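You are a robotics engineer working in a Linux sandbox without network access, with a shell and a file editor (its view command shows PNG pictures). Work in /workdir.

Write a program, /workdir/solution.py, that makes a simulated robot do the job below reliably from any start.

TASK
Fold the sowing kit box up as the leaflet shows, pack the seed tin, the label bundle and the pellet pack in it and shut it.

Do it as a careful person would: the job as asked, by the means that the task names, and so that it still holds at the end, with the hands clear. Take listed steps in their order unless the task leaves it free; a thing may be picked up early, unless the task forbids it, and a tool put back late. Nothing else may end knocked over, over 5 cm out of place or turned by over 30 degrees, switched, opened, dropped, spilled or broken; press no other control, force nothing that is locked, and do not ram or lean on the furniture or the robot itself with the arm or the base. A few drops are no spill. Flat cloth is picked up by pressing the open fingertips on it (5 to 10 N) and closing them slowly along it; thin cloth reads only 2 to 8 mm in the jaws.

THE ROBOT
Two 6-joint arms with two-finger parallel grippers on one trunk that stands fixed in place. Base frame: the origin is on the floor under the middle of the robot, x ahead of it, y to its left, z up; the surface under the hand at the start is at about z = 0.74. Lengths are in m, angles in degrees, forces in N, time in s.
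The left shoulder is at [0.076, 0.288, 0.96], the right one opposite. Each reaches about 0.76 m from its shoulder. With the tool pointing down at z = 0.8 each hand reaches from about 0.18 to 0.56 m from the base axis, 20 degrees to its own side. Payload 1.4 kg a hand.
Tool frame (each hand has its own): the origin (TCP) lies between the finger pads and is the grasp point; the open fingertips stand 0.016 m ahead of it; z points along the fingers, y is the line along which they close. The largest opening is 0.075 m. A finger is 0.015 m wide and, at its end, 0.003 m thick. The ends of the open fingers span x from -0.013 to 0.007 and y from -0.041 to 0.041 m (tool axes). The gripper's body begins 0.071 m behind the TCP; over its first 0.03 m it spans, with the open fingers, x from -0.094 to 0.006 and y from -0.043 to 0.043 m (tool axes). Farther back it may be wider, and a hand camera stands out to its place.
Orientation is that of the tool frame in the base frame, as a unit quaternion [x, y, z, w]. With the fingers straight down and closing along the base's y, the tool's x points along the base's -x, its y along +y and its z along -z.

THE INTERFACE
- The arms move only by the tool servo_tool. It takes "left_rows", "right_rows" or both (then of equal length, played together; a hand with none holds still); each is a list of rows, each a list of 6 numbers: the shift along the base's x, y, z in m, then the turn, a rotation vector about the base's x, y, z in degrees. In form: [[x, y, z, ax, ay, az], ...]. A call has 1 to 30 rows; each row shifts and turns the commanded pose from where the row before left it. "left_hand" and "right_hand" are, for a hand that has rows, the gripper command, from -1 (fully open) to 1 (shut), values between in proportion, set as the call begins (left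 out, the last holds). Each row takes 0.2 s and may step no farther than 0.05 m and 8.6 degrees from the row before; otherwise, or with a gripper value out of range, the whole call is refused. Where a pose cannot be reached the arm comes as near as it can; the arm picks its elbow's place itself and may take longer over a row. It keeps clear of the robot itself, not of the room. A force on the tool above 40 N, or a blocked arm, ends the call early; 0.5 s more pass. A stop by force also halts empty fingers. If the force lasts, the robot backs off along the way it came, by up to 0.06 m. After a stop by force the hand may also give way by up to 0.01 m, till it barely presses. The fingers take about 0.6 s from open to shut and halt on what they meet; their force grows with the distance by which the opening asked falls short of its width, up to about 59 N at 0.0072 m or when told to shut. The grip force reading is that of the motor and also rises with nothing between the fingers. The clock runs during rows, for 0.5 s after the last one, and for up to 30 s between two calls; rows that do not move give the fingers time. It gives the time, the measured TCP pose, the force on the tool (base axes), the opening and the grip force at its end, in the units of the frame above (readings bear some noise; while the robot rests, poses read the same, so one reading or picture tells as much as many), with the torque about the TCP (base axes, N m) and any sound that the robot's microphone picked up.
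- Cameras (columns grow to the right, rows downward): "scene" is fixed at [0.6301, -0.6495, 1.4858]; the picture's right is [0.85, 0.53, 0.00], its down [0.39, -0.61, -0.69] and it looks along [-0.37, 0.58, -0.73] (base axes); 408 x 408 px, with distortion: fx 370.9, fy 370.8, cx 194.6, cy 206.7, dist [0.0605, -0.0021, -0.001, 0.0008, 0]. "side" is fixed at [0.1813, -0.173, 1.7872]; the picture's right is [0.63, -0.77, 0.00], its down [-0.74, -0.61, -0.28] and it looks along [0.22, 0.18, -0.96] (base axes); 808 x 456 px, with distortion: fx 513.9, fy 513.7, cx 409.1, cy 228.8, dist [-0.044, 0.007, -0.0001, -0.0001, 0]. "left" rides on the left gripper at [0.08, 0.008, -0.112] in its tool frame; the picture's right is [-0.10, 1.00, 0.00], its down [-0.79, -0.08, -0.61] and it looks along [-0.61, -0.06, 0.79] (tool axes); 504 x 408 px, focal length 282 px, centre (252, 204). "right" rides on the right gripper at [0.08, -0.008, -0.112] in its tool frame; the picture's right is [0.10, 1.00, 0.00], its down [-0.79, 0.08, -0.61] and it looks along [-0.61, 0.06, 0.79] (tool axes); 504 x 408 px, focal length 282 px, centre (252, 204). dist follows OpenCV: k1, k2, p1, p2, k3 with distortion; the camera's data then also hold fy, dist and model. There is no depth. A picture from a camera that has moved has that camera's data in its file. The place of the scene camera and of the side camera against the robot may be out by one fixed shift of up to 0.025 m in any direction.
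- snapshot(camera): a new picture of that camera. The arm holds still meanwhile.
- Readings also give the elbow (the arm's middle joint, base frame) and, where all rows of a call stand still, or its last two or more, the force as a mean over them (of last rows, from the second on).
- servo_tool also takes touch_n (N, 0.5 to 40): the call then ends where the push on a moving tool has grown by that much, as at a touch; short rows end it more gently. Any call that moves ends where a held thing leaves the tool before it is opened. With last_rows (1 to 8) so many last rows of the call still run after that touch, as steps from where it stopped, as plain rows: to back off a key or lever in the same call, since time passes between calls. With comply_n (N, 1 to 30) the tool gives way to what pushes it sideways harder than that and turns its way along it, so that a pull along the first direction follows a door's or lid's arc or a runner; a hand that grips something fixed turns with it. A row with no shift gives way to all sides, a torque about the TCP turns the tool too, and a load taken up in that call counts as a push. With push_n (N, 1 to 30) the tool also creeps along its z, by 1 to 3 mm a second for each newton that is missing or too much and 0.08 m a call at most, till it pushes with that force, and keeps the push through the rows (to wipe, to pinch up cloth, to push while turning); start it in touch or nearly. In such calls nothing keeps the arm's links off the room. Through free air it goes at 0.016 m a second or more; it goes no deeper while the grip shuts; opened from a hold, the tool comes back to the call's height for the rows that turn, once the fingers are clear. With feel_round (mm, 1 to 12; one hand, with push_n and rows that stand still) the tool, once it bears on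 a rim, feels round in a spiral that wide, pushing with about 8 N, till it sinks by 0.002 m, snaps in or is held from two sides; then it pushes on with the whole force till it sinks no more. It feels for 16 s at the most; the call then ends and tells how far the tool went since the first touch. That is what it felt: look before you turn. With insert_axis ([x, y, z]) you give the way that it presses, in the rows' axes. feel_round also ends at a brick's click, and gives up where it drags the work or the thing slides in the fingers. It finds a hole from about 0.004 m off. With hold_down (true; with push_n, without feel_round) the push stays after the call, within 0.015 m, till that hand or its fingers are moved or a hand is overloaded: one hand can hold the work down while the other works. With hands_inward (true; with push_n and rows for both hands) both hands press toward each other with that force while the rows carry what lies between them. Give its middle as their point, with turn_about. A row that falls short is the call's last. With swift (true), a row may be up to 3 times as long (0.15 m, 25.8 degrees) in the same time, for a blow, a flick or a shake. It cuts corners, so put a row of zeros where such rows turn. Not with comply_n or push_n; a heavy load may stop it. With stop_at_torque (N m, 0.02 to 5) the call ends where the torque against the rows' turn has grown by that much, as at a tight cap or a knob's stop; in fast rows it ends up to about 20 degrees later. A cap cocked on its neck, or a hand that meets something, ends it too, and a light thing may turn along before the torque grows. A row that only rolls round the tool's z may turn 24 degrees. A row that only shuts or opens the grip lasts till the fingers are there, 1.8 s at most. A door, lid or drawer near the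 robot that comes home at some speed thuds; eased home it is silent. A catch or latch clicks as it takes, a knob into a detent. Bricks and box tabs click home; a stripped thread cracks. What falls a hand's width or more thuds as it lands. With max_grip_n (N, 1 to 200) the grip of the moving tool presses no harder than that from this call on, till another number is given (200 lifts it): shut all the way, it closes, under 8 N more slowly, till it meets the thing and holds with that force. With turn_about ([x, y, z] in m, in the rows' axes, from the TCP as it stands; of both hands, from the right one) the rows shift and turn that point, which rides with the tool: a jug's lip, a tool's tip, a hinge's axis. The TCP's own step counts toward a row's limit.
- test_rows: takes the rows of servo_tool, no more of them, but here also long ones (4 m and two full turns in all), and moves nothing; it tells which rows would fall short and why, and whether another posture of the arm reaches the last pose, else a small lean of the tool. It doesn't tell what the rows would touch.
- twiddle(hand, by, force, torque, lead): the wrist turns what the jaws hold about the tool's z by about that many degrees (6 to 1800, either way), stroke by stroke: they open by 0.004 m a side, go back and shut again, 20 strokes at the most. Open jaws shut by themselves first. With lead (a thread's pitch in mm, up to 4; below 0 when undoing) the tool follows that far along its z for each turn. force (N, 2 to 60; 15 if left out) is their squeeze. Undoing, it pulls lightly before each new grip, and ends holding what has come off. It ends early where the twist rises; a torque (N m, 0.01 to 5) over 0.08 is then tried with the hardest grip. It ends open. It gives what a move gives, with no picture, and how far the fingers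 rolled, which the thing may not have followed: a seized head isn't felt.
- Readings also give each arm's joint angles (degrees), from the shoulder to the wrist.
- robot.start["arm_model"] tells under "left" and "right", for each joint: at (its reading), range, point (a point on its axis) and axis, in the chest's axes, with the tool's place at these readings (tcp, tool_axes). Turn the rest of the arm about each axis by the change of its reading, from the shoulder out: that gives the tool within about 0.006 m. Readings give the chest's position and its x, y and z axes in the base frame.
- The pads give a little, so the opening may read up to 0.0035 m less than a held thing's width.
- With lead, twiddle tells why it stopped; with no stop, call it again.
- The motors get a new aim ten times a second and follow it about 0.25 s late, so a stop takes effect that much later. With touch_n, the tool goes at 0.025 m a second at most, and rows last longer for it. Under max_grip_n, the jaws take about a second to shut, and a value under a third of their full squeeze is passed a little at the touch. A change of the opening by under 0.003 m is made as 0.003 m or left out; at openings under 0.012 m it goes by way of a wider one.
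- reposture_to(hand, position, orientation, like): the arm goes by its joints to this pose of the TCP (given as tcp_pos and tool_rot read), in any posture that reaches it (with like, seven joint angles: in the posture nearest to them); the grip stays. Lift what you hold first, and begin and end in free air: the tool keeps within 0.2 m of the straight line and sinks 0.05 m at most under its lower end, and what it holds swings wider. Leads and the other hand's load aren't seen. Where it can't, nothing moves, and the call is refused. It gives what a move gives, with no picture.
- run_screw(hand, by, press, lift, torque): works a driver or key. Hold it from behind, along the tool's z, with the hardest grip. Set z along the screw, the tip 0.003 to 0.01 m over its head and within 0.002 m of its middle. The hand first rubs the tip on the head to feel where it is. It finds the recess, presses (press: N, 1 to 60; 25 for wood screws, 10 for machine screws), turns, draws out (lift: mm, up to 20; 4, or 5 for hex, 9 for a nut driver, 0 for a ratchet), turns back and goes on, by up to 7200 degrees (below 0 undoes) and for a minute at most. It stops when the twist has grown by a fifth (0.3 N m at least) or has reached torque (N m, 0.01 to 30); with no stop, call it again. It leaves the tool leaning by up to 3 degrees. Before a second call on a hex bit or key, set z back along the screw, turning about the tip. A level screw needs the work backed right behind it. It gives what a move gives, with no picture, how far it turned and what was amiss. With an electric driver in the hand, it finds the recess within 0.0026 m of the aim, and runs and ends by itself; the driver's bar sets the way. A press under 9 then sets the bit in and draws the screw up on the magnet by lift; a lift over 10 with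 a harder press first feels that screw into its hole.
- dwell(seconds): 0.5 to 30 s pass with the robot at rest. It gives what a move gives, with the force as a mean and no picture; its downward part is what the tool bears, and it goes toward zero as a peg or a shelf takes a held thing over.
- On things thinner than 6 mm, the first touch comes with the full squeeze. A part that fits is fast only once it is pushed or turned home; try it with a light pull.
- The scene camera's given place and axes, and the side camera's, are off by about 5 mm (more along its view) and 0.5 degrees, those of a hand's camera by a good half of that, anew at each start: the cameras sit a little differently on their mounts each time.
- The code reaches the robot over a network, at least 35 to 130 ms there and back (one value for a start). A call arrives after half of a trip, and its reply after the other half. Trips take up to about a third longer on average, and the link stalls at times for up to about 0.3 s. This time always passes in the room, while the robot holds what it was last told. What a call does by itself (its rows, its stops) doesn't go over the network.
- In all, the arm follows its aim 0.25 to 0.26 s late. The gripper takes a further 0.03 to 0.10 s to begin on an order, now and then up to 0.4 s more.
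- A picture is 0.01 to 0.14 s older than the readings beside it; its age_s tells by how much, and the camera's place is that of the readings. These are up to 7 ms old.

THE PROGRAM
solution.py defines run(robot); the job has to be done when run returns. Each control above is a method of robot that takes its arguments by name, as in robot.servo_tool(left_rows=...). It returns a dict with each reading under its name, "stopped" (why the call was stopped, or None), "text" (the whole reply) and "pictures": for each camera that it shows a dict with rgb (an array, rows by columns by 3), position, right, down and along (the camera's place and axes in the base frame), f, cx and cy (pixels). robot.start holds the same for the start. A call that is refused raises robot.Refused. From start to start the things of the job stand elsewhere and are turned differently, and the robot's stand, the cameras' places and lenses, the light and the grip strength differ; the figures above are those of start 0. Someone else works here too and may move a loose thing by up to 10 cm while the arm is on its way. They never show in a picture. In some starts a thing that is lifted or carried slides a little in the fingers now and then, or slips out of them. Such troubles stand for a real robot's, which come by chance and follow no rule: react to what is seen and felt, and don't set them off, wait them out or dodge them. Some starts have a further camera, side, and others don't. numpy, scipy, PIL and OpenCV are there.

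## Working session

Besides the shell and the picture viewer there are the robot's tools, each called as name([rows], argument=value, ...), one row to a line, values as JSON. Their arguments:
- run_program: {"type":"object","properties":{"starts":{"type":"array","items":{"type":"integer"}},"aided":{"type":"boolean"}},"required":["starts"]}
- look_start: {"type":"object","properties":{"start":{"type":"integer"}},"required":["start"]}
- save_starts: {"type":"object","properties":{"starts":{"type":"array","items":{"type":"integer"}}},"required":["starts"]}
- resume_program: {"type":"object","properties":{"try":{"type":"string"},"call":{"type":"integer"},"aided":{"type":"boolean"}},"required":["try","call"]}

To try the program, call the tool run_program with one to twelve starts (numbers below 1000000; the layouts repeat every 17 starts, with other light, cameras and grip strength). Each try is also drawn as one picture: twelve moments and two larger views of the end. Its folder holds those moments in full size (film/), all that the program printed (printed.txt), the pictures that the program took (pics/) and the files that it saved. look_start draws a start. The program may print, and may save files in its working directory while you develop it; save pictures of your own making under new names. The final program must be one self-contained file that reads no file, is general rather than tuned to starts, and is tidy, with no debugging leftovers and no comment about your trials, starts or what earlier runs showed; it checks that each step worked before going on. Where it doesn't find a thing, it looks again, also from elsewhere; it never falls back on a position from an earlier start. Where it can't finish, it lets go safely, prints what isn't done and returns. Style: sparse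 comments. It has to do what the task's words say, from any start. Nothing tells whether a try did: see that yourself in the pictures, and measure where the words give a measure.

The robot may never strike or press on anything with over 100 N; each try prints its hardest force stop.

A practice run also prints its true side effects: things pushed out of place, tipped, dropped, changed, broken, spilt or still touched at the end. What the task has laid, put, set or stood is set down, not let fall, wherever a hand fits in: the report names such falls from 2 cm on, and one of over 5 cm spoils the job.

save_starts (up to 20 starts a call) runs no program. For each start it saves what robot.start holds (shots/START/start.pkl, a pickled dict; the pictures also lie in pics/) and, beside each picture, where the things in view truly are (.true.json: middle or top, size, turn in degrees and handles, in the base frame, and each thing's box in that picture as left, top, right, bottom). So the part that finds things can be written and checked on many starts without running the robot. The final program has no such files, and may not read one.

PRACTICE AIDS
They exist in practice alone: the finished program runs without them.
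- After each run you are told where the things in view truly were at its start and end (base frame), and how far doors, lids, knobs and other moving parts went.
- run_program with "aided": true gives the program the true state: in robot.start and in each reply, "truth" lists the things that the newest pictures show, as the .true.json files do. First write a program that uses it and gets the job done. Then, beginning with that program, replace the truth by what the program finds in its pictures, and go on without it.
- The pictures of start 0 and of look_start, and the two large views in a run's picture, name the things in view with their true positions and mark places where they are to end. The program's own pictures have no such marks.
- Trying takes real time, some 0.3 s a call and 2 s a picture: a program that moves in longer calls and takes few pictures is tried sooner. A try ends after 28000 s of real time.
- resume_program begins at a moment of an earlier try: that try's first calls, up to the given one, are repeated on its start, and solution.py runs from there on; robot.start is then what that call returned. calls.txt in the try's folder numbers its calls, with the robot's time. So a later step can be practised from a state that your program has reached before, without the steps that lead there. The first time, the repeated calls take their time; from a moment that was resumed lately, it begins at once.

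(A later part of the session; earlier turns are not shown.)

```bash
cd /workdir; cat src/b_box.py src/d_eyes.py
```

```text
CARD = 0.003
CREASE = 1.75
LEAFLET_LEAN = 20.0
LEAFLET_HEIGHT = 0.28
LEAFLET_WIDTH = 0.42
SIZES = {'seed tin': (0.053, 0.053, 0.02), 'label bundle': (0.1, 0.02, 0.018), 'pellet pack': (0.07, 0.045, 0.02)}


def mirrored(half):
    return half + [(-x, y) for x, y in half[::-1]]


def blank_panels():
    """Name -> (parent, middle of the crease, outward direction, outline) of the flat blank."""
    panels = {
        'base': (None, (0, 0), (0, 1), mirrored([(81.5, -76.6), (81.5, 76.5)])),
        'front wall': ('base', (0, -76.6), (0, -1), mirrored([(82.5, -124.7), (82.5, -76.6)])),
        'wall top': ('front wall', (0, -124.7), (0, -1), mirrored([(79.5, -131.5), (79.5, -124.7)])),
        'inner wall': ('wall top', (0, -131.5), (0, -1), mirrored([(76.5, -177.8), (79, -131.5)])),
        'back wall': ('base', (0, 76.5), (0, 1), mirrored([(81.5, 76.5), (81.5, 124.3)])),
        'lid': ('back wall', (0, 124.3), (0, 1), mirrored([(77, 124.3), (77, 267.6)])),
        'lid flap': ('lid', (0, 267.6), (0, 1), mirrored([(73, 267.6), (61, 310.1)])),
    }
    right = {
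        'side': ('base', (81.5, 0), (1, 0), [(81.5, -73.3), (130.3, -73.3), (130.3, 73.3), (81.5, 73.3)]),
        'front ear': ('side', (106.8, -73.3), (0, -1),
                      [(85, -133.2), (118, -133.2), (128.5, -115), (128.5, -73.3), (85, -73.3)]),
        'back ear': ('side', (106.8, 73.3), (0, 1), [(85, 73.3), (128.5, 73.3), (128.5, 110), (118, 130), (85, 130)]),
        'lid wing': ('lid', (77, 198), (1, 0), [(77, 132), (86, 134.5), (95, 141), (104, 151), (112, 163),
                                                (117.7, 176), (117.7, 247), (77, 262.5)]),
    }
    for word, s in (('left', -1), ('right', 1)):
        for name, (parent, crease, out, outline) in right.items():
            panels[f'{word} {name}'] = (f'{word} side' if parent == 'side' else parent, (s * crease[0], crease[1]),
                                        (s * out[0], out[1]), [(s * x, y) for x, y in outline[::s]])
    return {name: (parent, vec(*crease, CARD * 500) / 1000, vec(*out, 0), np.array(outline) / 1000)
            for name, (parent, crease, out, outline) in panels.items()}


PANELS = blank_panels()
EXTENTS = {name: (np.r_[panel[3].min(0), 0], np.r_[panel[3].max(0), CARD]) for name, panel in PANELS.items()}


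def slab_gap(points, slabs, far=0.016):
    """The least distance, up to `far`, from each set of points (..., n, 3) to slabs (axes, origin, low and high corner)."""
    flat = points.reshape(-1, 3)
    least = np.full(len(flat), far)
    bounds = [(R @ (low + high) / 2 + t, np.abs(R) @ (high - low) / 2 + far) for R, t, low, high in slabs]
    near = np.flatnonzero(flat[:, 2] < max((middle[2] + half[2] for middle, half in bounds), default=0))
    x, y, z = flat[near].T.copy()
    for (R, t, low, high), (middle, half) in zip(slabs, bounds):
        i = near[(np.abs(x - middle[0]) < half[0]) & (np.abs(y - middle[1]) < half[1]) & (np.abs(z - middle[2]) < half[2])]
        p = (flat[i] - t) @ R
        least[i] = np.minimum(least[i], np.linalg.norm(np.maximum(np.maximum(low - p, p - high), 0), axis=1))
    return least.reshape(points.shape[:-1]).min(-1)


def raised(states):
    """The slabs of all panels that are off the table in any of these states."""
    return list({np.round(slab[0], 2).tobytes() + slab[2].tobytes(): slab for s in states for slab in s.slabs(s.flat())}.values())


class Box:
    """Where the box stands and how far each crease is folded."""

    def __init__(self, x, y, yaw, angles=None):
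        self.x, self.y, self.yaw = x, y, yaw
        self.angles = dict.fromkeys(PANELS, 0.0) if angles is None else dict(angles)
        self.placed = {}

    def but(self, **angles):
        return Box(self.x, self.y, self.yaw, {**self.angles, **{k.replace('_', ' '): v for k, v in angles.items()}})

    def bent(self, angles):
        return Box(self.x, self.y, self.yaw, {**self.angles, **angles})

    @property
    def axes(self):
        return rot(EZ, self.yaw)

    def world(self, p):
        return np.asarray(p, float) @ self.axes.T + (self.x, self.y, TABLE)

    def local(self, p):
        return (np.asarray(p, float) - (self.x, self.y, TABLE)) @ self.axes

    def frames(self):
        """Name -> (R, t) that take points of the flat blank to where that panel has them."""
        frames = self.placed
        for name, (parent, crease, out, _) in PANELS.items():
            if name in frames:
                break
            if parent is None:
                frames[name] = self.axes, vec(self.x, self.y, TABLE)
            else:
                R, t = frames[parent]
                fold = rot((out[1], -out[0], 0), self.angles[name])
                frames[name] = R @ fold, t + R @ (crease - fold @ crease)
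        return frames

    def slabs(self, skip=()):
        return [(R, t, *EXTENTS[name]) for name, (R, t) in self.frames().items() if name not in skip]

    def flat(self):
        """The panels that lie on the table."""
        return [n for n, (R, t) in self.frames().items() if R[2, 2] > 0.97 and (R @ PANELS[n][1] + t)[2] < TABLE + 0.01]

    def corners(self, name):
        R, t = self.frames()[name]
        outline = PANELS[name][3]
        return np.vstack([np.c_[outline, np.full(len(outline), z)] for z in (0, CARD)]) @ R.T + t

    def hinge(self, name):
        """A point on a crease and the axis about which it folds."""
        _, crease, out, _ = PANELS[name]
        R, t = self.frames()[name]
        return R @ crease + t, R @ np.cross(out, EZ)

    def spring(self, name, angle):
        """The moment that holds a crease at an angle, from where it rests now."""
        _, crease, out, outline = PANELS[name]
        edge = outline[np.abs((outline - crease[:2]) @ out[:2]) < 0.001]
        strain = min(angle - self.angles[name], 17.5 + 0.3 * max(angle, 25))
        return CREASE * np.ptp(edge, axis=0).max() * np.radians(strain + 6)


def rest_after(angle):
    return float(np.clip(0.62 * (angle - 18), 0, 95))


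def reach_of(name):
    _, crease, out, outline = PANELS[name]
    return ((outline - crease[:2]) @ out[:2]).max()


def edge_of(name):
    _, crease, out, _ = PANELS[name]
    return crease * (1, 1, 0) + reach_of(name) * out


def footing(spot):
    """The mean lever at which the table's friction acts on card that is pressed down at a spot."""
    low, high = next(e for e in EXTENTS.values() if (e[0][:2] <= spot).all() and (spot <= e[1][:2]).all())
    corners = grid(*zip(low[:2], high[:2])).T
    offsets = np.abs(corners - spot)
    return (1 - offsets / (high - low)[:2]).prod(1) @ np.linalg.norm(offsets, axis=1)


class Item:
    """One of the things to pack, lying flat."""

    def __init__(self, name, place, yaw):
        self.name, self.place, self.yaw = name, np.asarray(place, float), yaw
        self.size, self.round = vec(*SIZES[name]), name == 'seed tin'

    def slab(self):
        half = self.size * (0.5, 0.5, 0)
        return rot(EZ, self.yaw), self.place, -half, self.size - half

    def outline(self, length=1.0):
        """Points round its foot and its top, in its own frame."""
        angles = np.arange(0, 360, 22.5)
        ring = np.c_[cosd(angles), sind(angles)]
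        ring = ring if self.round else np.clip(2 * ring, -1, 1) * (length, 1)
        return np.vstack([np.c_[ring / 2, 0 * angles + z] for z in (0, 1)]) * self.size

    def points(self, length=1.0):
        return self.outline(length) @ rot(EZ, self.yaw).T + self.place


class Leaflet:
    """The leaflet's stand, as a board that leans back from the line between its two front feet."""

    def __init__(self, right, left):
        self.middle, self.half = (right + left) / 2, np.linalg.norm(left - right) / 2
        along = unit(left - right)
        self.axes = np.c_[np.cross(along, EZ), along, EZ]

    def gap(self, spheres):
        x, y, z = np.moveaxis((spheres[..., :3] - self.middle) @ self.axes, -1, 0)
        out = np.stack([z * sind(LEAFLET_LEAN) - x * cosd(LEAFLET_LEAN), np.abs(y) - self.half, z - LEAFLET_HEIGHT], -1)
        return (np.linalg.norm(np.maximum(out, 0), axis=-1) + np.minimum(out.max(-1), 0) - spheres[..., 3]).min(-1)


FINGERTIPS = vec((0.0062, -0.0391, 0.0145), (0.0062, 0.0391, 0.0145))
ZEROS, SHIFT, TILT, CAMERA_SHIFT, CAMERA_TURN = slice(0, 6), slice(6, 9), slice(9, 11), slice(11, 14), slice(14, 17)
RIG_SPREAD = vec(0.7, 0.5, 0.5, 2.5, 2, 2.5, 15, 15, 15, 0.3, 0.3, 2.5, 2.5, 2.5, 0.3, 0.3, 0.3)
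RIG_SIZE = 2 * len(RIG_SPREAD)
PLAY = vec(0.16, 0.12, 0.08, 0.17, 0.22, 0.25)


def sample(image, uv):
    at = (uv.reshape(len(uv), -1, 2) - 0.5).astype('f4')
    return cv2.remap(image, at, None, cv2.INTER_LINEAR).reshape(uv.shape[:-1] + image.shape[2:])


def outline_points(step=0.006):
    """For each panel: points along its edges with their outward directions, and points all over it."""
    marks = {}
    for name, (_, _, _, outline) in PANELS.items():
        rows = []
        for a, b in zip(outline, np.roll(outline, -1, 0)):
            out = unit(vec(b[1] - a[1], a[0] - b[0]))
            out *= np.sign(out @ (a - outline.mean(0)))
            n = int(np.linalg.norm(b - a) / step)
            rows += [(*(a + (b - a) * (k + 0.5) / n), 0, *out, 0) for k in range(n)]
        rows = np.array(rows)
        tabs = (rows[:, 1] < -0.177) & (np.abs(np.abs(rows[:, 0]) - 0.046) < 0.02)
        inner = grid(*[np.linspace(lo, hi, 2 * int((hi - lo) / 0.013) + 3)[1::2] for lo, hi in zip(outline.min(0), outline.max(0))]).T
        hull = ConvexHull(outline).equations
        inner = inner[(inner @ hull[:, :2].T + hull[:, 2] < -0.002).all(1)]
        marks[name] = rows[~tabs, :3], rows[~tabs, 3:], np.c_[inner, np.full(len(inner), CARD / 2)], hull
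    return marks


MARKS = outline_points()


def family(name):
    """A panel and all that hang on it."""
    return [name] + [n for child, panel in PANELS.items() if panel[0] == name for n in family(child)]


def blocked(box, eye, points, names=PANELS, ahead=0.0):
    """Whether these panels cross each line of sight more than so far ahead of its point."""
    rays = points - eye
    limit = 1 - ahead / np.linalg.norm(rays, axis=1)
    hit = np.zeros(len(points), bool)
    for name in names:
        R, t = box.frames()[name]
        origin, local, hull = (eye - t) @ R, rays @ R, MARKS[name][3]
        along = (CARD / 2 - origin[2]) / (local[:, 2] + 1e-12)
        crossing = origin[:2] + along[:, None] * local[:, :2]
        hit |= (along < limit) & (along > 0) & ((crossing @ hull[:, :2].T + hull[:, 2]).max(1) < 0)
    return hit


def masked(image, uv):
    """The sum of an image over the convex hull of these pixels."""
    low = np.maximum(np.floor(uv.min(0)), 0).astype(int)
    window = image[low[1]:max(int(uv[:, 1].max()) + 1, 0), low[0]:max(int(uv[:, 0].max()) + 1, 0)]
    if not window.size:
        return 0.0
    fine = 4 if window.size < 3000 else 1
    mask = np.zeros((fine * window.shape[0], fine * window.shape[1]), 'u1')
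    cv2.fillConvexPoly(mask, cv2.convexHull((((uv - low) * fine - 0.5) * 8).astype('i4')), 255, shift=3)
    return float((cv2.resize(mask, window.shape[::-1], interpolation=cv2.INTER_AREA) * window).sum()) / 255


class View:
    """A picture from a hand's camera. Colours are judged against the tint that the table has in that camera."""

    def __init__(self, hand, picture, mount, width, tint=None):
        self.hand, self.f, self.centre = hand, picture['f'], vec(picture['cx'], picture['cy'])
        tool = camera_axes(picture) @ mount[1].T
        self.joints = ik(hand, picture['position'] - tool @ mount[0], tool, NOMINAL)[0]
        self.play = np.zeros(6)
        self.rgb = np.asarray(picture['rgb'], 'f4') + 3
        self.place, self.axes = mount
        self.free = np.ones(self.rgb.shape[:2], 'f4')
        shape = hand_points(hand, round(width, 3))
        shape = shape[(shape[:, 0] < 0.009) & (shape[:, 2] > -0.09)]
        fingers = [shape[(shape[:, 1] * s >= 0) & (shape[:, 2] > -0.06)] for s in (-1, 1)]
        for part in fingers + [shape[shape[:, 2] < -0.06] * (1, 1.1, 1)]:
            cv2.fillConvexPoly(self.free, cv2.convexHull(self.project(part).astype('i4')), 0)
        self.free = cv2.erode(self.free, np.ones((13, 13)))
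        free = self.free > 0
        red, green, blue = cv2.split(cv2.GaussianBlur(self.rgb, (0, 0), 0.7))
        hue = np.log(np.dstack([red / blue, green * green / (red * blue)]))
        if tint is None:
            lit = hue[free & (green > 85) & (blue < 245)]
            tint = np.median(lit[lit[:, 0] < np.percentile(lit[:, 0], 3) + 0.18], axis=0)
        self.tint, (self.warm, leaf) = tint, cv2.split(hue - tint)
        self.table = free & (self.warm < 0.14) & (leaf < 0.25) & (green > 45) & (blue < 245)
        self.brown = free & (self.warm > np.where(red > 250, 0.28, 0.42)) & (leaf > -0.2) & (leaf < 0.3)
        self.white = free & ~self.table & ~self.brown & (np.abs(leaf) < 0.2) & (blue > 130)
        self.glare = free & ~self.table & (green > 238)
        self.keys = {'seed tin': free & (leaf > 0.3) & (self.warm < 0.35) & (green > 25),
                     'label bundle': free & (leaf < -0.2) & (self.warm > 0.8),
                     'pellet pack': free & (leaf > np.where(self.glare, 0.19, 0.3)) & (self.warm > 0.45)}
        self.card = self.brown.astype('f4') - self.table
        self.sides = self.card - self.white
        self.gradient = np.dstack(np.gradient(cv2.GaussianBlur(np.log(green), (0, 0), 0.6))[::-1])

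    def project(self, points):
        p = (points - self.place) @ self.axes
        return p[..., :2] / np.maximum(p[..., 2:], 0.01) * self.f + self.centre

    def rays(self, uv):
        return np.c_[(uv - self.centre) / self.f, np.ones(len(uv))] @ self.axes.T

    def ground(self, uv, z):
        rays = self.rays(uv)
        return self.place + rays * (z - self.place[2]) / np.minimum(rays[:, 2:], -0.01)

    def slope(self, points, normals):
        """How the picture of each point moves along a normal as the point moves."""
        depth = (points - self.place) @ self.axes[:, 2]
        along = ((self.project(points) - self.centre) * normals).sum(1)
        return np.c_[self.f * normals, -along] @ self.axes.T / depth[:, None]

    def edges(self, box, names):
        """The visible edge points of these panels: places, pixels, normals, panels, and which have no card beyond."""
        parts = []
        for name in names:
            (R, t), (points, out, _, _) = box.frames()[name], MARKS[name]
            points, along = points @ R.T + t, np.c_[-out[:, 1], out[:, 0], out[:, 2]] @ R.T
            parts.append((points, along, out @ R.T, np.tile(R[:, 2], (len(out), 1)), np.full(len(out), name, object)))
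        points, along, out, up, owner = map(np.concatenate, zip(*parts))
        normals = unit((self.project(points + 0.001 * along) - self.project(points))[:, ::-1] * (1, -1) + 1e-9)
        slope = self.slope(points, normals)
        sign = np.sign((slope * out).sum(1, keepdims=True))
        normals, slope = normals * sign, slope * sign
< truncated lines 316-323 >
...misses in pixels, panels."""
        points, uv, normals, owner, outer = self.edges(box, names)
        if not outer.any():
            return np.zeros((0, 3)), np.zeros((0, 3)), np.zeros(0), owner[:0]
        points, uv, normals, owner = points[outer], uv[outer], normals[outer], owner[outer]
        steps = np.arange(-reach - 2.5, reach + 2.6, 0.5)
        line = uv[:, None] + steps[:, None] * normals[:, None]
        card, warm = sample(self.sides, line), sample(self.warm, line)
        drop = warm[:, 3:-7] - warm[:, 7:-3]
        strength = np.where((card[:, :-10] > 0.5) & (card[:, 10:] < -0.5), drop * (1 - 0.4 * (steps[5:-5] / reach) ** 2), 0)
        i, k = np.arange(len(uv)), np.clip(strength.argmax(1), 1, strength.shape[1] - 2)
        a, b, c = drop[i, k - 1], drop[i, k], drop[i, k + 1]
        miss = steps[k + 5] - 0.35 + 0.5 * np.clip(0.5 * (a - c) / np.minimum(a - 2 * b + c, -1e-6), -1, 1)
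        found = strength[i, k] > 0.1
        return points[found], self.slope(points[found], normals[found]), miss[found], owner[found]

    def cover(self, box):
        mask = np.zeros(self.free.shape, 'u1')
        for name in PANELS:
            cv2.fillConvexPoly(mask, cv2.convexHull((self.project(box.corners(name)) * 8 - 4).astype('i4')), 1, shift=3)
        return mask > 0

    def agreement(self, box, names):
        """How well the box covers the card that is seen, and these panels' inner edges lie on edges of the picture."""
        score = float(self.card[self.cover(box)].sum())
        points, uv, normals, _, outer = self.edges(box, names)
        if not outer.all():
            contrast = np.abs((sample(self.gradient, uv[~outer]) * normals[~outer]).sum(1))
            score += 25 * (np.minimum(contrast / 0.06, 1) - 0.3).sum()
        return score

    def evidence(self, name, box):
        """Pictures of what speaks for and against a thing, each with the share of its length that it bears on."""
        key = self.keys[name]
        if name == 'label bundle':
            return [(0.95, (key | self.brown & ~self.cover(box)).astype('f4') - self.table), (0.22, 4 * key - 2 * self.free)]
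        pale = self.white if name == 'seed tin' else 0.5 * self.glare
        return [(1.0, np.maximum(key, pale).astype('f4') - self.table - (self.brown & ~self.glare))]


def camera_axes(picture):
    return Rot.from_matrix(np.c_[picture['right'], picture['down'], picture['along']]).as_matrix()


def turning(axis, point):
    """The twist of a turn by one degree."""
    return np.radians(np.r_[axis, np.cross(point, axis)])


class Eyes:
    """The hand cameras. The rig holds, for each arm, the errors of its build and of its camera's mount (degrees and mm)."""

    def __init__(self, arms):
        self.arms, self.mounts, self.tints = arms, {}, {}
        self.rig, self.certainty = np.zeros(RIG_SIZE), np.diag(np.tile(RIG_SPREAD, 2) ** -2.0)
        sag = self.certainty @ np.tile(-0.7 * (np.arange(len(RIG_SPREAD)) == TILT.start + 1), 2)
        for hand in HANDS:
            (p, R), picture = arms.read(hand), arms.reading['pictures'][hand]
            self.mounts[hand] = (picture['position'] - p) @ R, R.T @ camera_axes(picture)
            # Whatever an arm's errors, its readings are about right straight ahead of its shoulder.
            ahead = shoulder(hand) + (0.29, 0, -0.08)
            twists = self.pose(hand, ik(hand, ahead, DOWN)[0])[2]
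            twists[CAMERA_SHIFT.start:] = 0
            J = (np.cross(twists[:, :3], ahead) + twists[:, 3:]) / 0.002
            self.certainty[self.part(hand), self.part(hand)] += J @ J.T
        self.rig = self.known = np.linalg.solve(self.certainty, sag)

    @staticmethod
    def part(hand):
        return slice(0, RIG_SIZE // 2) if hand == 'left' else slice(RIG_SIZE // 2, RIG_SIZE)

    def builds(self):
        errors = zip(HANDS, self.rig.reshape(2, -1))
        return {h: (NOMINAL[h][0] + e[SHIFT] / 1000, rot(EX, e[TILT][0]) @ rot(EY, e[TILT][1]), e[ZEROS]) for h, e in errors}

    def take(self, hand):
        picture = self.arms.call('snapshot', camera=hand)['pictures'][hand]
        view = View(hand, picture, self.mounts[hand], self.arms.width(hand), self.tints.get(hand))
        self.tints[hand] = view.tint
        self.place(view)
        return view

    def pose(self, hand, q):
        """A camera's true place and axes, and the twists by which the rig's errors move it."""
        error, (place, axes) = self.rig[self.part(hand)], self.mounts[hand]
        p, R, points, joints = chain(hand, q, self.builds())
        place = p + R @ (place + error[CAMERA_SHIFT] / 1000)
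        twists = [*map(turning, joints, points), *np.eye(6)[3:] / 1000, turning(EX, points[0]), turning(EY, points[0]),
                  *np.c_[0 * R, R.T / 1000], *[turning(a, place) for a in R.T]]
        return place, R @ Rot.from_rotvec(error[CAMERA_TURN], degrees=True).as_matrix() @ axes, np.array(twists)

    def place(self, view):
        view.place, view.axes, twists = self.pose(view.hand, view.joints + view.play)
        return twists

    def sight_fingers(self, views):
        """Corrects a camera's mount by where it shows the open fingertips."""
        view, part = views[0], self.part(views[0].hand)
        place, axes = view.place, view.axes = self.mounts[view.hand]
        light = np.max([v.rgb.max(2) for v in views], axis=0)
        for tip, (u, v) in zip(FINGERTIPS, view.project(FINGERTIPS).astype(int)):
            window = cv2.resize(light[v - 22:v + 22, u - 22:u + 22], None, fx=4, fy=4)
            dark, bright = np.percentile(window[-30:], 15), np.median(window[:20])
            labels = cv2.connectedComponents((window < (dark + bright) / 2).astype('u1'))[1]
            rows, columns = np.nonzero(labels == np.bincount(labels[-1], labels[-1] > 0).argmax())
            if bright > 1.4 * dark and rows.min() > 0:
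                top = rows < rows.min() + 12
                seen = vec(u - 22, v - 22) + (vec(columns[top].mean(), rows[top].mean()) + 0.5) / 4
                slope, J = view.slope(np.tile(tip, (2, 1)), np.eye(2)), np.zeros((2, RIG_SIZE))
                J[:, part.start + CAMERA_SHIFT.start:part.stop] = -np.c_[slope / 1000, np.radians(np.cross(tip - place, slope))]
                miss = seen - view.project(tip) - J @ self.rig
                if miss @ np.linalg.solve(np.eye(2) + J @ np.linalg.solve(self.certainty, J.T), miss) < 16:
                    self.certainty += J.T @ J
                    self.rig = self.known = self.rig + np.linalg.solve(self.certainty, J.T @ miss)
        self.place(view)

    def locate(self, views, box, reach, turn, step=0.012):
        """The pose near a guess at which the box best covers the card that is seen, and how well it does."""
        spots = grid(np.arange(-0.16, 0.17, 0.02), np.arange(-0.21, 0.35, 0.02), [0]).T
        inner = np.vstack([MARKS[n][2][::2] @ R.T + t for n, (R, t) in box.frames().items()])
        spots = box.world(spots[cdist(spots[:, :2], box.local(inner)[:, :2]).min(1) < 0.035])
        points = np.vstack([inner, spots])
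        labels = [np.r_[np.ones(len(inner)), -1.0 * ~blocked(box, v.place, spots, ahead=-1)] for v in views]
        shifts = grid(*[np.arange(-r, r + step / 2, step) for r in np.broadcast_to(reach, 2)], [0]).T
        best = -np.inf, box
        for yaw in box.yaw + np.arange(-turn, turn + 1, 500 * step):
            moved = Box(box.x, box.y, yaw).world(box.local(points)) + shifts[:, None]
            scores = sum(sample(v.card, v.project(moved)) @ label for v, label in zip(views, labels))
            x, y, _ = shifts[np.argmax(scores)]
            best = max(best, (scores.max(), Box(box.x + x, box.y + y, wrap(yaw), box.angles)), key=lambda b: b[0])
        return best[1], best[0] / len(points)

    def fit(self, views, box, reaches, creases=(), names=PANELS, calibrate=False):
        """Fits the box's pose, these creases (name -> spread), the joints' play and maybe the rig to the card's outline."""
        creases, start = dict(creases), box
        rig = slice(3 + len(creases), 3 + len(creases) + RIG_SIZE)
        spread = np.r_[0.05, 0.05, 15, list(creases.values()), np.ones(RIG_SIZE), np.tile(PLAY, len(views))]
        prior = np.diag(spread ** -2.0)
        prior[rig, rig] = self.certainty * (1 if calibrate else 1e6)
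        x = np.r_[np.zeros(rig.start), (self.rig - self.known) * calibrate, np.ravel([v.play for v in views])]
        for reach in reaches:
            rows, misses = [], []
            for i, view in enumerate(views):
                twists = self.place(view)
                points, slope, miss, owner = view.rims(box, names, reach)
                moments, J = np.c_[np.cross(points, slope), slope], np.zeros((len(miss), len(x)))
                J[:, :3] = np.c_[slope[:, :2], moments @ turning(EZ, vec(box.x, box.y, 0))]
                for k, name in enumerate(creases):
                    J[:, 3 + k] = moments @ turning(*box.hinge(name)[::-1]) * np.isin(owner, family(name))
                J[:, rig][:, self.part(view.hand)] = -moments @ twists.T
                J[:, rig.stop + 6 * i:][:, ZEROS] = -moments @ twists[ZEROS].T
                rows.append(J)
                misses.append(miss)
            J, miss, step = np.vstack(rows), np.concatenate(misses), np.zeros(len(x))
            for scale in np.geomspace(reach, max(reach / 6, 0.6), 5):
                weight = 1 / (1 + ((miss - J @ step) / scale) ** 2) / max(scale, 0.8) ** 2
                certainty = J.T @ (J * weight[:, None]) + prior
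                step = np.linalg.solve(certainty, J.T @ (weight * miss) - prior @ x)
            x += step
            box = Box(start.x + x[0], start.y + x[1], start.yaw + x[2], start.angles)
            box = box.bent({n: start.angles[n] + a for n, a in zip(creases, x[3:])})
            self.rig = self.known + x[rig] if calibrate else self.rig
            for view, play in zip(views, x[rig.stop:].reshape(-1, 6)):
                view.play = play.copy()
                self.place(view)
        return box, np.linalg.inv(certainty)[rig, rig]

    def calibrate(self, views, box):
        """Finds the arms' errors from views of the flat blank, taking them in one by one."""
        for n in range(1, len(views) + 1):
            box, _ = self.fit(views[:n], box, (32, 20, 12, 6), calibrate=True)
        box, spread = self.fit(views, box, (4, 3, 2), calibrate=True)
        self.known, self.certainty = self.rig, np.linalg.inv(spread)
        MEASURED.update(self.builds())
        return box

    def scan(self, views, box, name, angles):
        states = [box.bent({name: a}) for a in angles]
        return max(states, key=lambda s: sum(v.agreement(s, family(name)) for v in views))

    def track(self, views, box, changed, loose):
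        """The box as these views show it. The changed creases may have any angle; the loose ones a few degrees more or less."""
        steady = [n for n in PANELS if not any(n in family(c) for c in changed)]
        box = self.fit(views, box, (24, 12, 6, 3), names=steady)[0]
        for name in changed * 2:
            box = self.scan(views, box, name, np.arange(-36 if 'ear' in name else 0, 125, 4))
        for name in (changed + loose) * 2:
            box = self.scan(views, box, name, box.angles[name] + vec(0, -1, 1, -2, 2, -4, 4, -6, 6))
        return self.fit(views, box, (3, 2), dict.fromkeys(changed + loose, 1.5))[0]

    def spot(self, views, name, box, allowed):
        """Finds a thing by its colour and fits its outline, or returns None."""
        evidence, seeds, best = [v.evidence(name, box) for v in views], [], (0.45, None)
        for view in views:
            _, _, stats, centres = cv2.connectedComponentsWithStats(cv2.dilate(view.keys[name].astype('u1'), np.ones((3, 3))))
            for place in view.ground(centres[1:][stats[1:, 4] > 40] + 0.5, TABLE + 0.014):
                if allowed(place) and all(np.linalg.norm(place - s) > 0.02 for s in seeds):
                    seeds.append(place)
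        for x, y, _ in seeds:
            z = TABLE + CARD * (slab_gap(vec((x, y, TABLE)), box.slabs()) < 0.002)

            def fits(pose):
                item = Item(name, (*pose[:2], z), pose[2])
                return [sum(masked(image, v.project(item.points(share))) for share, image in e) for v, e in zip(views, evidence)]

            pose = max((vec(x, y, a) for a in range(0, 180, 15)), key=lambda p: sum(fits(p)))
            moves = np.r_[[[0, 0, 0]], np.eye(3), -np.eye(3)] * (1, 1, 1000)
            for step in np.repeat((0.008, 0.004, 0.002, 0.001, 0.0005), 3):
                pose = max(pose + step * moves, key=lambda p: sum(fits(p)))
            item = Item(name, (*pose[:2], z), pose[2])
            areas = [cv2.contourArea(cv2.convexHull(v.project(item.points()).astype('f4'))) for v in views]
            best = max(best, ((np.array(fits(pose)) / (np.array(areas) + 50)).max(), item), key=lambda b: b[0])
        return best[1]


def plan_view(views, step=0.004):
    """The table's plane in cells, and for each view which of them look like table, card or paper, and which it sees."""
    x, y = np.meshgrid(np.arange(0.1, 0.95, step), np.arange(-0.7, 0.7, step), indexing='ij')
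    cells = np.dstack([x, y, 0 * x + TABLE])
    return cells, [np.moveaxis(sample(np.dstack([v.table, v.brown, v.white, v.free]).astype('f4'), v.project(cells)) > 0.5, 2, 0) for v in views]


def find_table(views, box):
    """Half-planes that bound the part of the table top that was seen."""
    cells, layers = plan_view(views)
    votes = sum(2.0 * table - seen for table, _, _, seen in layers)
    top = cv2.morphologyEx((votes > 0).astype('u1'), cv2.MORPH_OPEN, np.ones((5, 5)))
    top |= slab_gap(cells[..., None, :], box.slabs()) < 0.012
    _, labels, stats, _ = cv2.connectedComponentsWithStats(top)
    inside = (labels == 1 + np.argmax(stats[1:, 4])) & (votes > 0)
    return ConvexHull(cells[inside][:, :2]).equations


def find_leaflet(views):
    """The leaflet's foot is the nearest long line along which the table gives way to white paper."""
    cells, layers = plan_view(views)
    foot = np.any([table[:-5] & table[1:-4] & ~table[2:-3] & white[4:-1] & white[5:] for table, _, white, _ in layers], axis=0)
    points, lines = cells[2:-3][foot], []
    for angle in np.arange(-40, 40.5, 1):
        across, along = (points @ rot(EZ, angle))[:, :2].T
        for offset in np.arange(0.35, 0.9, 0.003):
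            on = np.unique(np.round(along[np.abs(across - offset) < 0.005] / 0.004)) * 0.004
            run = max(np.split(on, np.flatnonzero(np.diff(on) > 0.05) + 1), key=len)
            if len(run) > 30:
                ends = vec((offset, run[0], TABLE), (offset, max(run[-1], run[0] + LEAFLET_WIDTH), TABLE)) @ rot(EZ, angle).T
                lines.append((len(run), ends))
    if lines:
        nearest = min(ends[:, 0].mean() for _, ends in lines)
        return Leaflet(*max((line for line in lines if line[1][:, 0].mean() < nearest + 0.06), key=lambda line: line[0])[1])
```

```bash
cd /workdir; sed -n 128,142p src/d_eyes.py; cat src/i_look.py src/j_main.py src/e_job.py
```

```text
        normals = unit((self.project(points + 0.001 * along) - self.project(points))[:, ::-1] * (1, -1) + 1e-9)
        slope = self.slope(points, normals)
        sign = np.sign((slope * out).sum(1, keepdims=True))
        normals, slope = normals * sign, slope * sign
        points = points + CARD * up * ((slope * up).sum(1, keepdims=True) > 0)
        uv = self.project(points)
        seen = (sample(self.free, uv) > 0.9) & ~blocked(box, self.place, points, ahead=0.008)
        beyond = points + 3.5 * slope / (slope * slope).sum(1, keepdims=True)
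        return points[seen], uv[seen], normals[seen], owner[seen], ~blocked(box, self.place, beyond[seen], ahead=-1)

    def rims(self, box, names, reach):
        """Where card meets table near these panels' outline: places, how they move the picture, misses in pixels, panels."""
        points, uv, normals, owner, outer = self.edges(box, names)
        if not outer.any():
            return np.zeros((0, 3)), np.zeros((0, 3)), np.zeros(0), owner[:0]

    def view(self, hand, target, azimuth, elevation, distance, heading=0, width=0):
        """Takes a picture of a place from about this direction."""
        swing, rise, share, spin = grid((0, -15, 15, -30, 30), (0, -8, 8, 16), (1, 0.9, 0.8, 0.7), range(-45, 46, 15))
        frame = leaning(azimuth + swing, 90 - elevation - rise, heading + spin)
        R = frame @ rot(EY, 21)
        q, margin = ik(hand, target - frame[..., 2] * (distance * share)[:, None] - R @ self.eyes.mounts[hand][0], R)
        cost = 0.15 * np.abs(swing) + 0.4 * np.abs(rise) + 40 * (1 - share) + 0.1 * np.abs(spin)
        keywords = dict(width=WIDE, slabs=self.box.slabs(), tip=-0.1)
        q = self.choose([(c, hand, a[None], m + 8 * (m > 6), keywords, a) for c, a, m in zip(cost, q, margin)], 'a viewpoint')
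        self.travel(hand, q, width, rest=2)
        return self.eyes.take(hand)

    def note_items(self, views, names=SIZES):
        """Notes where things are seen, and forgets those in whose place bare table shows."""

        def allowed(place):
            return self.on_table(place) > -0.04 and self.leaflet.gap(np.r_[place, 0][None]) > 0

        for name in names:
            seen = self.eyes.spot(views, name, self.box, allowed)
            if seen:
                self.items[name] = seen
            elif name in self.items and not self.packed(name):
                top = self.items[name].points()[16:]
                if any(sample(v.table.astype('f4'), v.project((top + top.mean(0)) / 2)).mean() > 0.8 for v in views):
                    del self.items[name]

    def survey(self):
        """Finds the blank, the errors of arms and cameras, the table, the leaflet and the things."""
        eyes, views = self.eyes, []
        for hand in HANDS:
            self.park(OTHER[hand])
            y = 0.04 + 0.2 * SIDE[hand]
            first = View(hand, self.arms.robot.start['pictures'][hand], eyes.mounts[hand], WIDE, np.zeros(2, 'f4'))
            views += [self.view(hand, vec(0.44, y, TABLE), 180, 65, 0.45, 0, WIDE), self.view(hand, vec(0.56, y, TABLE), 180, 55, 0.52, 0, WIDE)]
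            eyes.sight_fingers(views[-2:] + [first])
            views += [self.view(hand, vec(0.4, y + d, TABLE), 180, 82, 0.4, heading) for d, heading in ((0.08, 80), (-0.08, -80))]
        for view in views:
            eyes.place(view)
        self.box, score = eyes.locate(views[::4] + views[2::4], self.box, (0.16, 0.3), 180, 0.02)
        say('locate', round(score, 2))
        self.park('left')
        views.append(self.view('right', self.box.world(vec(0, 0.02, 0)), -110, 55, 0.42, 45))
        self.box = eyes.calibrate(views[:4] + views[:3:-1], self.box)
        self.table = find_table(views, self.box)
        self.leaflet = find_leaflet(views) or self.leaflet
        self.note_items(views)
        self.home = self.homes()[0]

    def homes(self):
        """Poses in which both hands get at all of the box, and no flap ends just at the table's edge."""
        yaw, y = (0, -0.04) if abs(self.box.yaw) < 90 else (180, 0.06)
        xs = np.arange(0.1, 0.45, 0.002)
        near = xs[np.argmax(self.on_table(np.c_[xs, 0 * xs + y]) > 0)]
        x = max(near + 0.154, 0.385) if near < 0.264 else max(near + 0.1, 0.372)
        return [Box(x + dx, y + dy, yaw + turn) for dx, dy, turn in ((0, 0, 0), (0, 0.03, 0), (-0.012, -0.02, 0), (0, 0, 10), (0, 0, -10))]

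    def calibrate(self):
        """Refines the errors of arms and cameras where the work is done."""
        views = []
        for hand in HANDS:
            self.park(OTHER[hand])
            middle = self.box.world(vec(0, 0.06, 0)) + 0.08 * SIDE[hand] * EY
            for azimuth, elevation, distance, heading in ((180, 70, 0.38, 0), (100, 55, 0.3, -70), (-110, 65, 0.3, 70), (150, 80, 0.27, 0)):
                views.append(self.view(hand, middle, SIDE[hand] * azimuth, elevation, distance, SIDE[hand] * heading))
        self.box, self.calibrated = self.eyes.calibrate(views, self.box), True

    def look(self, changed=(), loose=()):
        """Finds the box, these creases and the things anew."""
        self.let_go()
        self.taken = None
        names = list(changed) + list(loose) or list(PANELS)
        corners = np.vstack([self.box.corners(n) for c in names for n in family(c)])
        target = (corners.min(0) + corners.max(0)) / 2
        views = []
        for hand in sorted(HANDS, key=lambda h: self.arms.pose(h)[0][2]):
            views.append(self.view(hand, target, 125 * SIDE[hand], 52, 0.4))
        self.relocate(self.eyes.track(views, self.box, list(changed), list(loose)))
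        self.note_items(views)

    def search(self, name):
        """Looks all over the table for a thing."""
        for hand, x, y, heading in (('right', 0.5, -0.2, 0), ('right', 0.4, -0.25, 80), ('right', 0.62, -0.15, -40), ('right', 0.35, -0.1, -80),
                                    ('left', 0.45, 0.2, 0), ('left', 0.4, 0.35, 80), ('left', 0.55, 0.05, -60)):
            self.park(OTHER[hand])
            self.note_items([self.view(hand, vec(x, y, TABLE), 180, 90 - 70 * (x - 0.2), 0.45, heading)])
            if name in self.items:
                return

    def go_home(self):
        if self.arms.clicks > 1:
            return self.tow(self.home)
        flat = [n for n in self.box.flat() if n != 'wall top']
        spots = [s for n, s in DRAG_SPOTS if n in flat and self.on_table(vec(self.box.world(vec(*s, 0)), self.home.world(vec(*s, 0)))).min() > 0.012]
        self.shift(self.home, spots)

    def astray(self):
        return max(abs(self.box.x - self.home.x) / 0.008, abs(self.box.y - self.home.y) / 0.018, abs(wrap(self.box.yaw - self.home.yaw)) / 3.5)

    def ears(self, end, least, *arguments):
        for word in HANDS:
            name = f'{word} {end} ear'
            if self.box.angles[name] < (least if self.tries[f'turn the {name} in'] < 3 else 62):
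                yield f'turn the {name} in', functools.partial(self.fold_ear, name, *arguments), [name], [f'{word} side']

    def steps(self):
        """What is still to do, in order: what it is called, the action, the creases it changes and those it may stir."""
        a, do = self.box.angles, functools.partial
        sides = [('left', -1), ('right', 1)]
        walls = ['left side', 'right side']
        rolled = a['front wall'] > 80 and a['wall top'] + a['inner wall'] > 160
        if a['back wall'] + a['lid'] > 170:
            return
        for name in SIZES:
            if name not in self.items and not self.calibrated and self.tries[f'find the {name}'] < 2:
                yield f'find the {name}', do(self.search, name), None, None
        for name, item in self.items.items():
            if a['back wall'] + a['lid'] < 12 and not (rolled and self.packed(name)) and self.in_the_way(item):
                yield f'put the {name} aside', do(self.put_aside, name), [], []
        if self.astray() > (1.6 if rolled else 3 if self.calibrated else 1) * max(self.slides - 2, 1):
            yield 'slide the box within reach', self.go_home, [], []
        if not self.calibrated:
            yield 'measure the blank', self.calibrate, None, None
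        if not rolled:
            for name in walls:
                if a[name] < 11:
                    yield f'lift the {name}', do(self.lift_edge, name, [0, 0.03, -0.03]), [name], []
            for word, s in sides:
                name, holds = f'{word} side', [(s * x, y) for y in (0.03, -0.03, 0.06, -0.06, 0.1, -0.1) for x in (-0.01, -0.04)]
                if a[name] < (40 if max(a[f'{word} front ear'], a[f'{word} back ear']) > 30 else 86 if self.tries[f'fold the {name} up'] < 3 else 65):
                    yield f'fold the {name} up', do(self.fold_over, name, 168, [0, 0.03, -0.03], holds, 12), family(name), []
            if a['wall top'] + a['inner wall'] < 11:
                yield 'lift the inner wall', do(self.lift_edge, 'inner wall', [0, 0.02, -0.02]), ['inner wall'], FRONT[:1]
            yield from self.ears('front', 62, 155, [(0, 0.06), (0, 0.1), (0, 0.15), (0, 0.2)])
            yield from self.ears('back', 82, 160, [(0, -0.1), (0, -0.15)] if a['front wall'] < 10 else FLOOR, 20)
            down = a['front wall'] < 30 and a['wall top'] + a['inner wall'] < 75
            for name in walls:
                if name not in self.righted and (a[name] < 78 or not down):
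                    yield f'push the {name} upright', do(self.right_side, name, INSIDE + [(0, 0.1), (0, 0.15)]), [], family(name)
            if down:
                yield 'fold the front wall up', do(self.raise_front, INSIDE), ['front wall', 'inner wall'], walls
            yield 'roll the front wall over the ears', do(self.roll_front, INSIDE), FRONT, walls
        if self.arms.clicks < 2 and self.tries['click the tabs home'] < 4:
            yield 'click the tabs home', self.seat_front, FRONT, []
        if a['back wall'] < 15:
            yield from self.ears('back', 80, 160, FLOOR + [(0, 0.18)] * (a['back wall'] + a['lid'] < 12), 20)
        if a['back wall'] + a['lid'] < 12:
            for word, s in sides:
                name = f'{word} lid wing'
                if a[name] < 11:
                    yield f'lift the {name}', do(self.lift_edge, name, [-s * 0.013, s * 0.012]), [name], []
            if a['lid flap'] < 11:
                yield 'lift the lid flap', do(self.lift_edge, 'lid flap', [0, 0.02, -0.02]), ['lid flap'], []
            for word, s in sides:
                name, holds = f'{word} lid wing', [(s * x, y) for y in (0.135, 0.16, 0.11) for x in (-0.06, -0.035, 0)]
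                if a[name] < 90:
                    yield f'fold the {name} in', do(self.fold_over, name, 176, [-s * 0.013, s * 0.012], holds), [name], []
            if a['lid flap'] < 45:
                yield 'fold the lid flap in', do(self.fold_over, 'lid flap', 120, [0, 0.03, -0.03], [(0, 0.14), (0, 0.16), (0, 0.11)]), ['lid flap'], []
            yield 'lift the lid', do(self.lift_lid, FLOOR), ['back wall', 'lid'], ['lid flap']
        if a['back wall'] < 22 or not self.tries['fold the back wall up']:
            yield 'fold the back wall up', do(self.raise_back, FLOOR), ['back wall', 'lid'], ['lid flap']
        for name in SIZES:
            if name not in self.items:
                yield f'find the {name}', do(self.search, name), None, None
            if not self.packed(name):
                yield f'pack the {name}', do(self.pack, name), [], ['base']
        yield 'shut the lid', self.shut_lid, ['back wall', 'lid'], ['lid flap']

    def recover(self):
        """Lets go of whatever the hands hold and takes them up out of the way."""
        arms = self.arms
        arms.fleeing, self.holder = True, None
        for hand in HANDS:
            with contextlib.suppress(Trouble):
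                q = arms.joints(hand)
                p, R = fk(hand, q)
                arms.move(hand, q, step=0.02)
                if arms.reading[hand + '_grip_force'] > 4 and arms.width(hand) > 0.002:
                    if self.taken and p[2] > TABLE + 0.02:
                        with contextlib.suppress(Trouble):
                            arms.move(hand, moved(hand, q, (TABLE + 0.012 - p[2]) * EZ), step=0.005, touch_n=6)
                        q = arms.joints(hand)
                    arms.jaws(hand, min(arms.width(hand) + (0.012 if self.taken else 0.045), WIDE))
                if p[2] < TABLE + 0.12:
                    back = moved(hand, q, -0.05 * R[:, 2])
                    arms.move(hand, [back, moved(hand, back, 0.05 * EZ)], step=0.015)
        for hand in HANDS:
            with contextlib.suppress(Trouble):
                self.park(hand)
        arms.fleeing = False

    def work(self):
        self.survey()
        tries = self.tries
        while step := next(self.steps(), None):
            self.doing, action, changed, loose = step
            tries[self.doing] += 1
            self.slides = self.slides + 1 if action == self.go_home else 0
            if tries[self.doing] > (30 if self.slides else 10):
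                raise Trouble('every try failed')
            self.attempt = 1 if self.slides else tries[self.doing]
            say('STEP', self.doing, tries[self.doing])
            try:
                action()
            except OutOfReach as trouble:
                say('REACH', trouble)
                if self.astray() < 1:
                    self.home = self.homes()[tries[self.doing] % 5]
                changed, loose = [], []
                try:
                    self.go_home()
                except Trouble:
                    self.recover()
            except Trouble as trouble:
                say('TROUBLE', trouble)
                self.recover()
            self.attempt = 1
            if changed is not None:
                self.look(changed, [n for n in loose if n != 'base'])
        for hand in HANDS:
            self.park(hand)


def run(robot):
    job = Job(robot)
    try:
        job.work()
    except Trouble as trouble:
        job.recover()
        print(f'Not done: could not {job.doing} ({trouble}), nor what follows it.')


PARK = {'left': vec(15, 0, 100, 60, 0, 0), 'right': vec(-15, 0, 100, 60, 0, 0)}
FRONT = ['front wall', 'wall top', 'inner wall']
NOSE = vec(0.0015, 0, TIP)
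CORNERS = np.array([NOSE + (x, y, 0) for x in (-0.0055, 0.0055) for y in (-0.003, 0.003)])
GRASP = vec(0, 0, 0.012)
GRIP = 18
SLIP = 0.26
INSIDE = [(0, 0.04), (0.03, 0.04), (-0.03, 0.04), (0, 0.025), (0, 0.055)]
FLOOR = [(0, -0.015), (0, -0.03), (0, 0), (0.02, -0.02), (-0.02, -0.02)]
DRAG_SPOTS = [('base', (0, 0)), ('lid', (0, 0.2)), ('front wall', (0, -0.1)), ('inner wall', (0, -0.155)), ('lid', (0, 0.25)),
              ('back wall', (0, 0.1)), ('lid', (0.05, 0.2)), ('lid', (-0.05, 0.2)), ('base', (0.04, -0.02)), ('base', (-0.04, -0.02))]
PLACES = {'seed tin': (-0.036, -0.011, 0), 'label bundle': (0, 0.038, 0), 'pellet pack': (0.028, -0.014, 90)}


def astride(out, roll, lean, flip):
    """Tool axes with the jaws across a crease: rolled about it and leant along it."""
    along = np.cross(out, EZ)
    z = -EZ * cosd(lean) + along * sind(lean)
    return rot(along, roll) @ np.c_[np.cross(flip * out, z), flip * out, z]


def leaning(azimuth, tilt, spin):
    """Tool axes with the fingers down and the hand leant toward an azimuth."""
    return rot(EZ, azimuth) @ rot(EY, tilt) @ rot(EZ, spin - azimuth) @ DOWN


def upright_axes():
    R = leaning(*grid(range(0, 360, 45), (0, 15, 30, 42), range(0, 360, 30)))
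    return R[np.unique(np.round(R.reshape(-1, 9), 3) + 0.0, axis=0, return_index=True)[1]]


UPRIGHT = upright_axes()
LOWEST = CORNERS[np.argmin(UPRIGHT[:, 2] @ CORNERS.T, axis=1)]


def low_corner(R):
    return 0.0015 + np.clip(-R[2, 0] * 0.05, -0.0055, 0.0055)


def moved(hand, q, shift):
    """Joint angles with the tool shifted, or raised at the shoulder where that is out of reach."""
    p, R = fk(hand, q)
    there, margin = ik(hand, p + shift, R)
    return there if margin > 1 else np.clip(q + vec(0, -150, 0, 0, 0, 0) * shift[2], *LIMITS.T)


def worth(room):
    """The first millimetres of room count most, and with none it cannot be done."""
    return np.where(room > 0, 20 * np.tanh(np.maximum(room, 0) / 9), -np.inf)


class Job:
    def __init__(self, robot):
        self.arms = Arms(robot)
        self.eyes = Eyes(self.arms)
        self.box = Box(0.4, 0.15, 0)
        self.leaflet = Leaflet(vec(0.53, -0.15, TABLE), vec(0.53, 0.6, TABLE))
        self.table, self.home, self.items = None, None, {}
        self.holder, self.held_at, self.taken = None, None, None
        self.tries, self.calibrated, self.doing = collections.Counter(), False, 'find the box'
        self.slides, self.attempt, self.dice, self.righted = 0, 1, np.random.default_rng(0), set()

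    def rooms(self, hand, q, width, slabs=(), tip=0.012):
        """How much room each posture leaves to the trunk, the table, the leaflet and the things, in steps of 2 mm."""
        p, R = fk(hand, q)
        spheres = arm_spheres(hand, q, width)
        gap = np.minimum(trunk_gap(spheres), (spheres[..., 18:, 2] - spheres[..., 18:, 3]).min(-1) - TABLE)
        shape = hand_points(hand, round(width, 3))
        shape = shape[shape[:, 2] < TIP - tip]
        points = p[..., None, :] + shape @ np.swapaxes(R, -1, -2)
        gap = np.minimum(gap, ((points[..., 2] - TABLE) / np.clip((TIP - shape[:, 2]) / 0.1, 0.12, 1)).min(-1))
        gap = np.minimum(gap, self.leaflet.gap(spheres))
        slabs = list(slabs) + [item.slab() for name, item in self.items.items() if name != self.taken and not (self.taken and self.packed(name))]
        return 500 * np.minimum(gap, 3 * (slab_gap(points, slabs) - 0.002))

    def room(self, hand, q, width, slabs=(), other=None, tip=0.012):
        other = self.arms.spheres(OTHER[hand]) if other is None else other
        return min(self.rooms(hand, q, width, slabs, tip).min(), 500 * sphere_gap(arm_spheres(hand, q, width), other).min())

    def whim(self):
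        """A cost that makes a new try go about it in another way."""
        return self.dice.uniform(0, 4 * min(self.attempt - 1, 3))

    def choose(self, options, what):
        """The option with most room. Each is (cost, hand, joints, margin, keywords for room, result)."""
        best, result = -np.inf, None
        options = [(cost + self.whim(), *rest) for cost, *rest in options]
        for cost, hand, q, margin, keywords, value in sorted(options, key=lambda o: o[0] - min(o[3], 20)):
            if min(margin, 20) - cost <= best or margin < 2:
                continue
            room = min(margin, 20, self.room(hand, q, **keywords))
            if room > 0 and room - cost > best:
                best, result = room - cost, value
        if result is None:
            raise OutOfReach(f'no way to reach {what}')
        return result

    def travel(self, hand, goal, width=None, rest=0):
        """Through free air to the joint angles of the goal."""
        arms = self.arms
        start = arms.aimed(hand)
        opening = max(arms.width(hand), width or 0)

        aside = 0.07 * SIDE[hand] * EY
        vias = [[], [PARK[hand]]] + [[moved(hand, goal, aside + (x, 0, 0.03))] for x in (0, -0.05, 0.05)]
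        best = None
        for height, via in itertools.product((0, 0.04, 0.08, 0.14), vias):
            knots = [start, moved(hand, start, height * EZ), *via, moved(hand, goal, height * EZ), goal]
            path = np.vstack([np.linspace(a, b, int(np.abs(b - a).max() / 5) + 2)[1:] for a, b in zip(knots, knots[1:])])
            room = min(self.room(hand, path, opening, self.box.slabs(), tip=-0.1), 12)
            if best is None or room - 0.03 * len(path) > best[0]:
                best = room - 0.03 * len(path), path, room
            if room == 12:
                break
        ends = self.room(hand, vec(start, goal), opening, self.box.slabs(), tip=-0.1)
        if best[2] < min(ends, 0) - 1:
            raise Trouble(f'no free way for the {hand} hand')
        arms.move(hand, np.vstack([best[1]] + [goal] * rest), width, step=0.045, turn=8, max_grip_n=200)

    def park(self, hand):
        if np.abs(self.arms.aimed(hand) - PARK[hand]).max() > 3:
            self.travel(hand, PARK[hand])
        if self.arms.adrift[hand]:
            self.arms.rehome(hand, PARK[hand])
```

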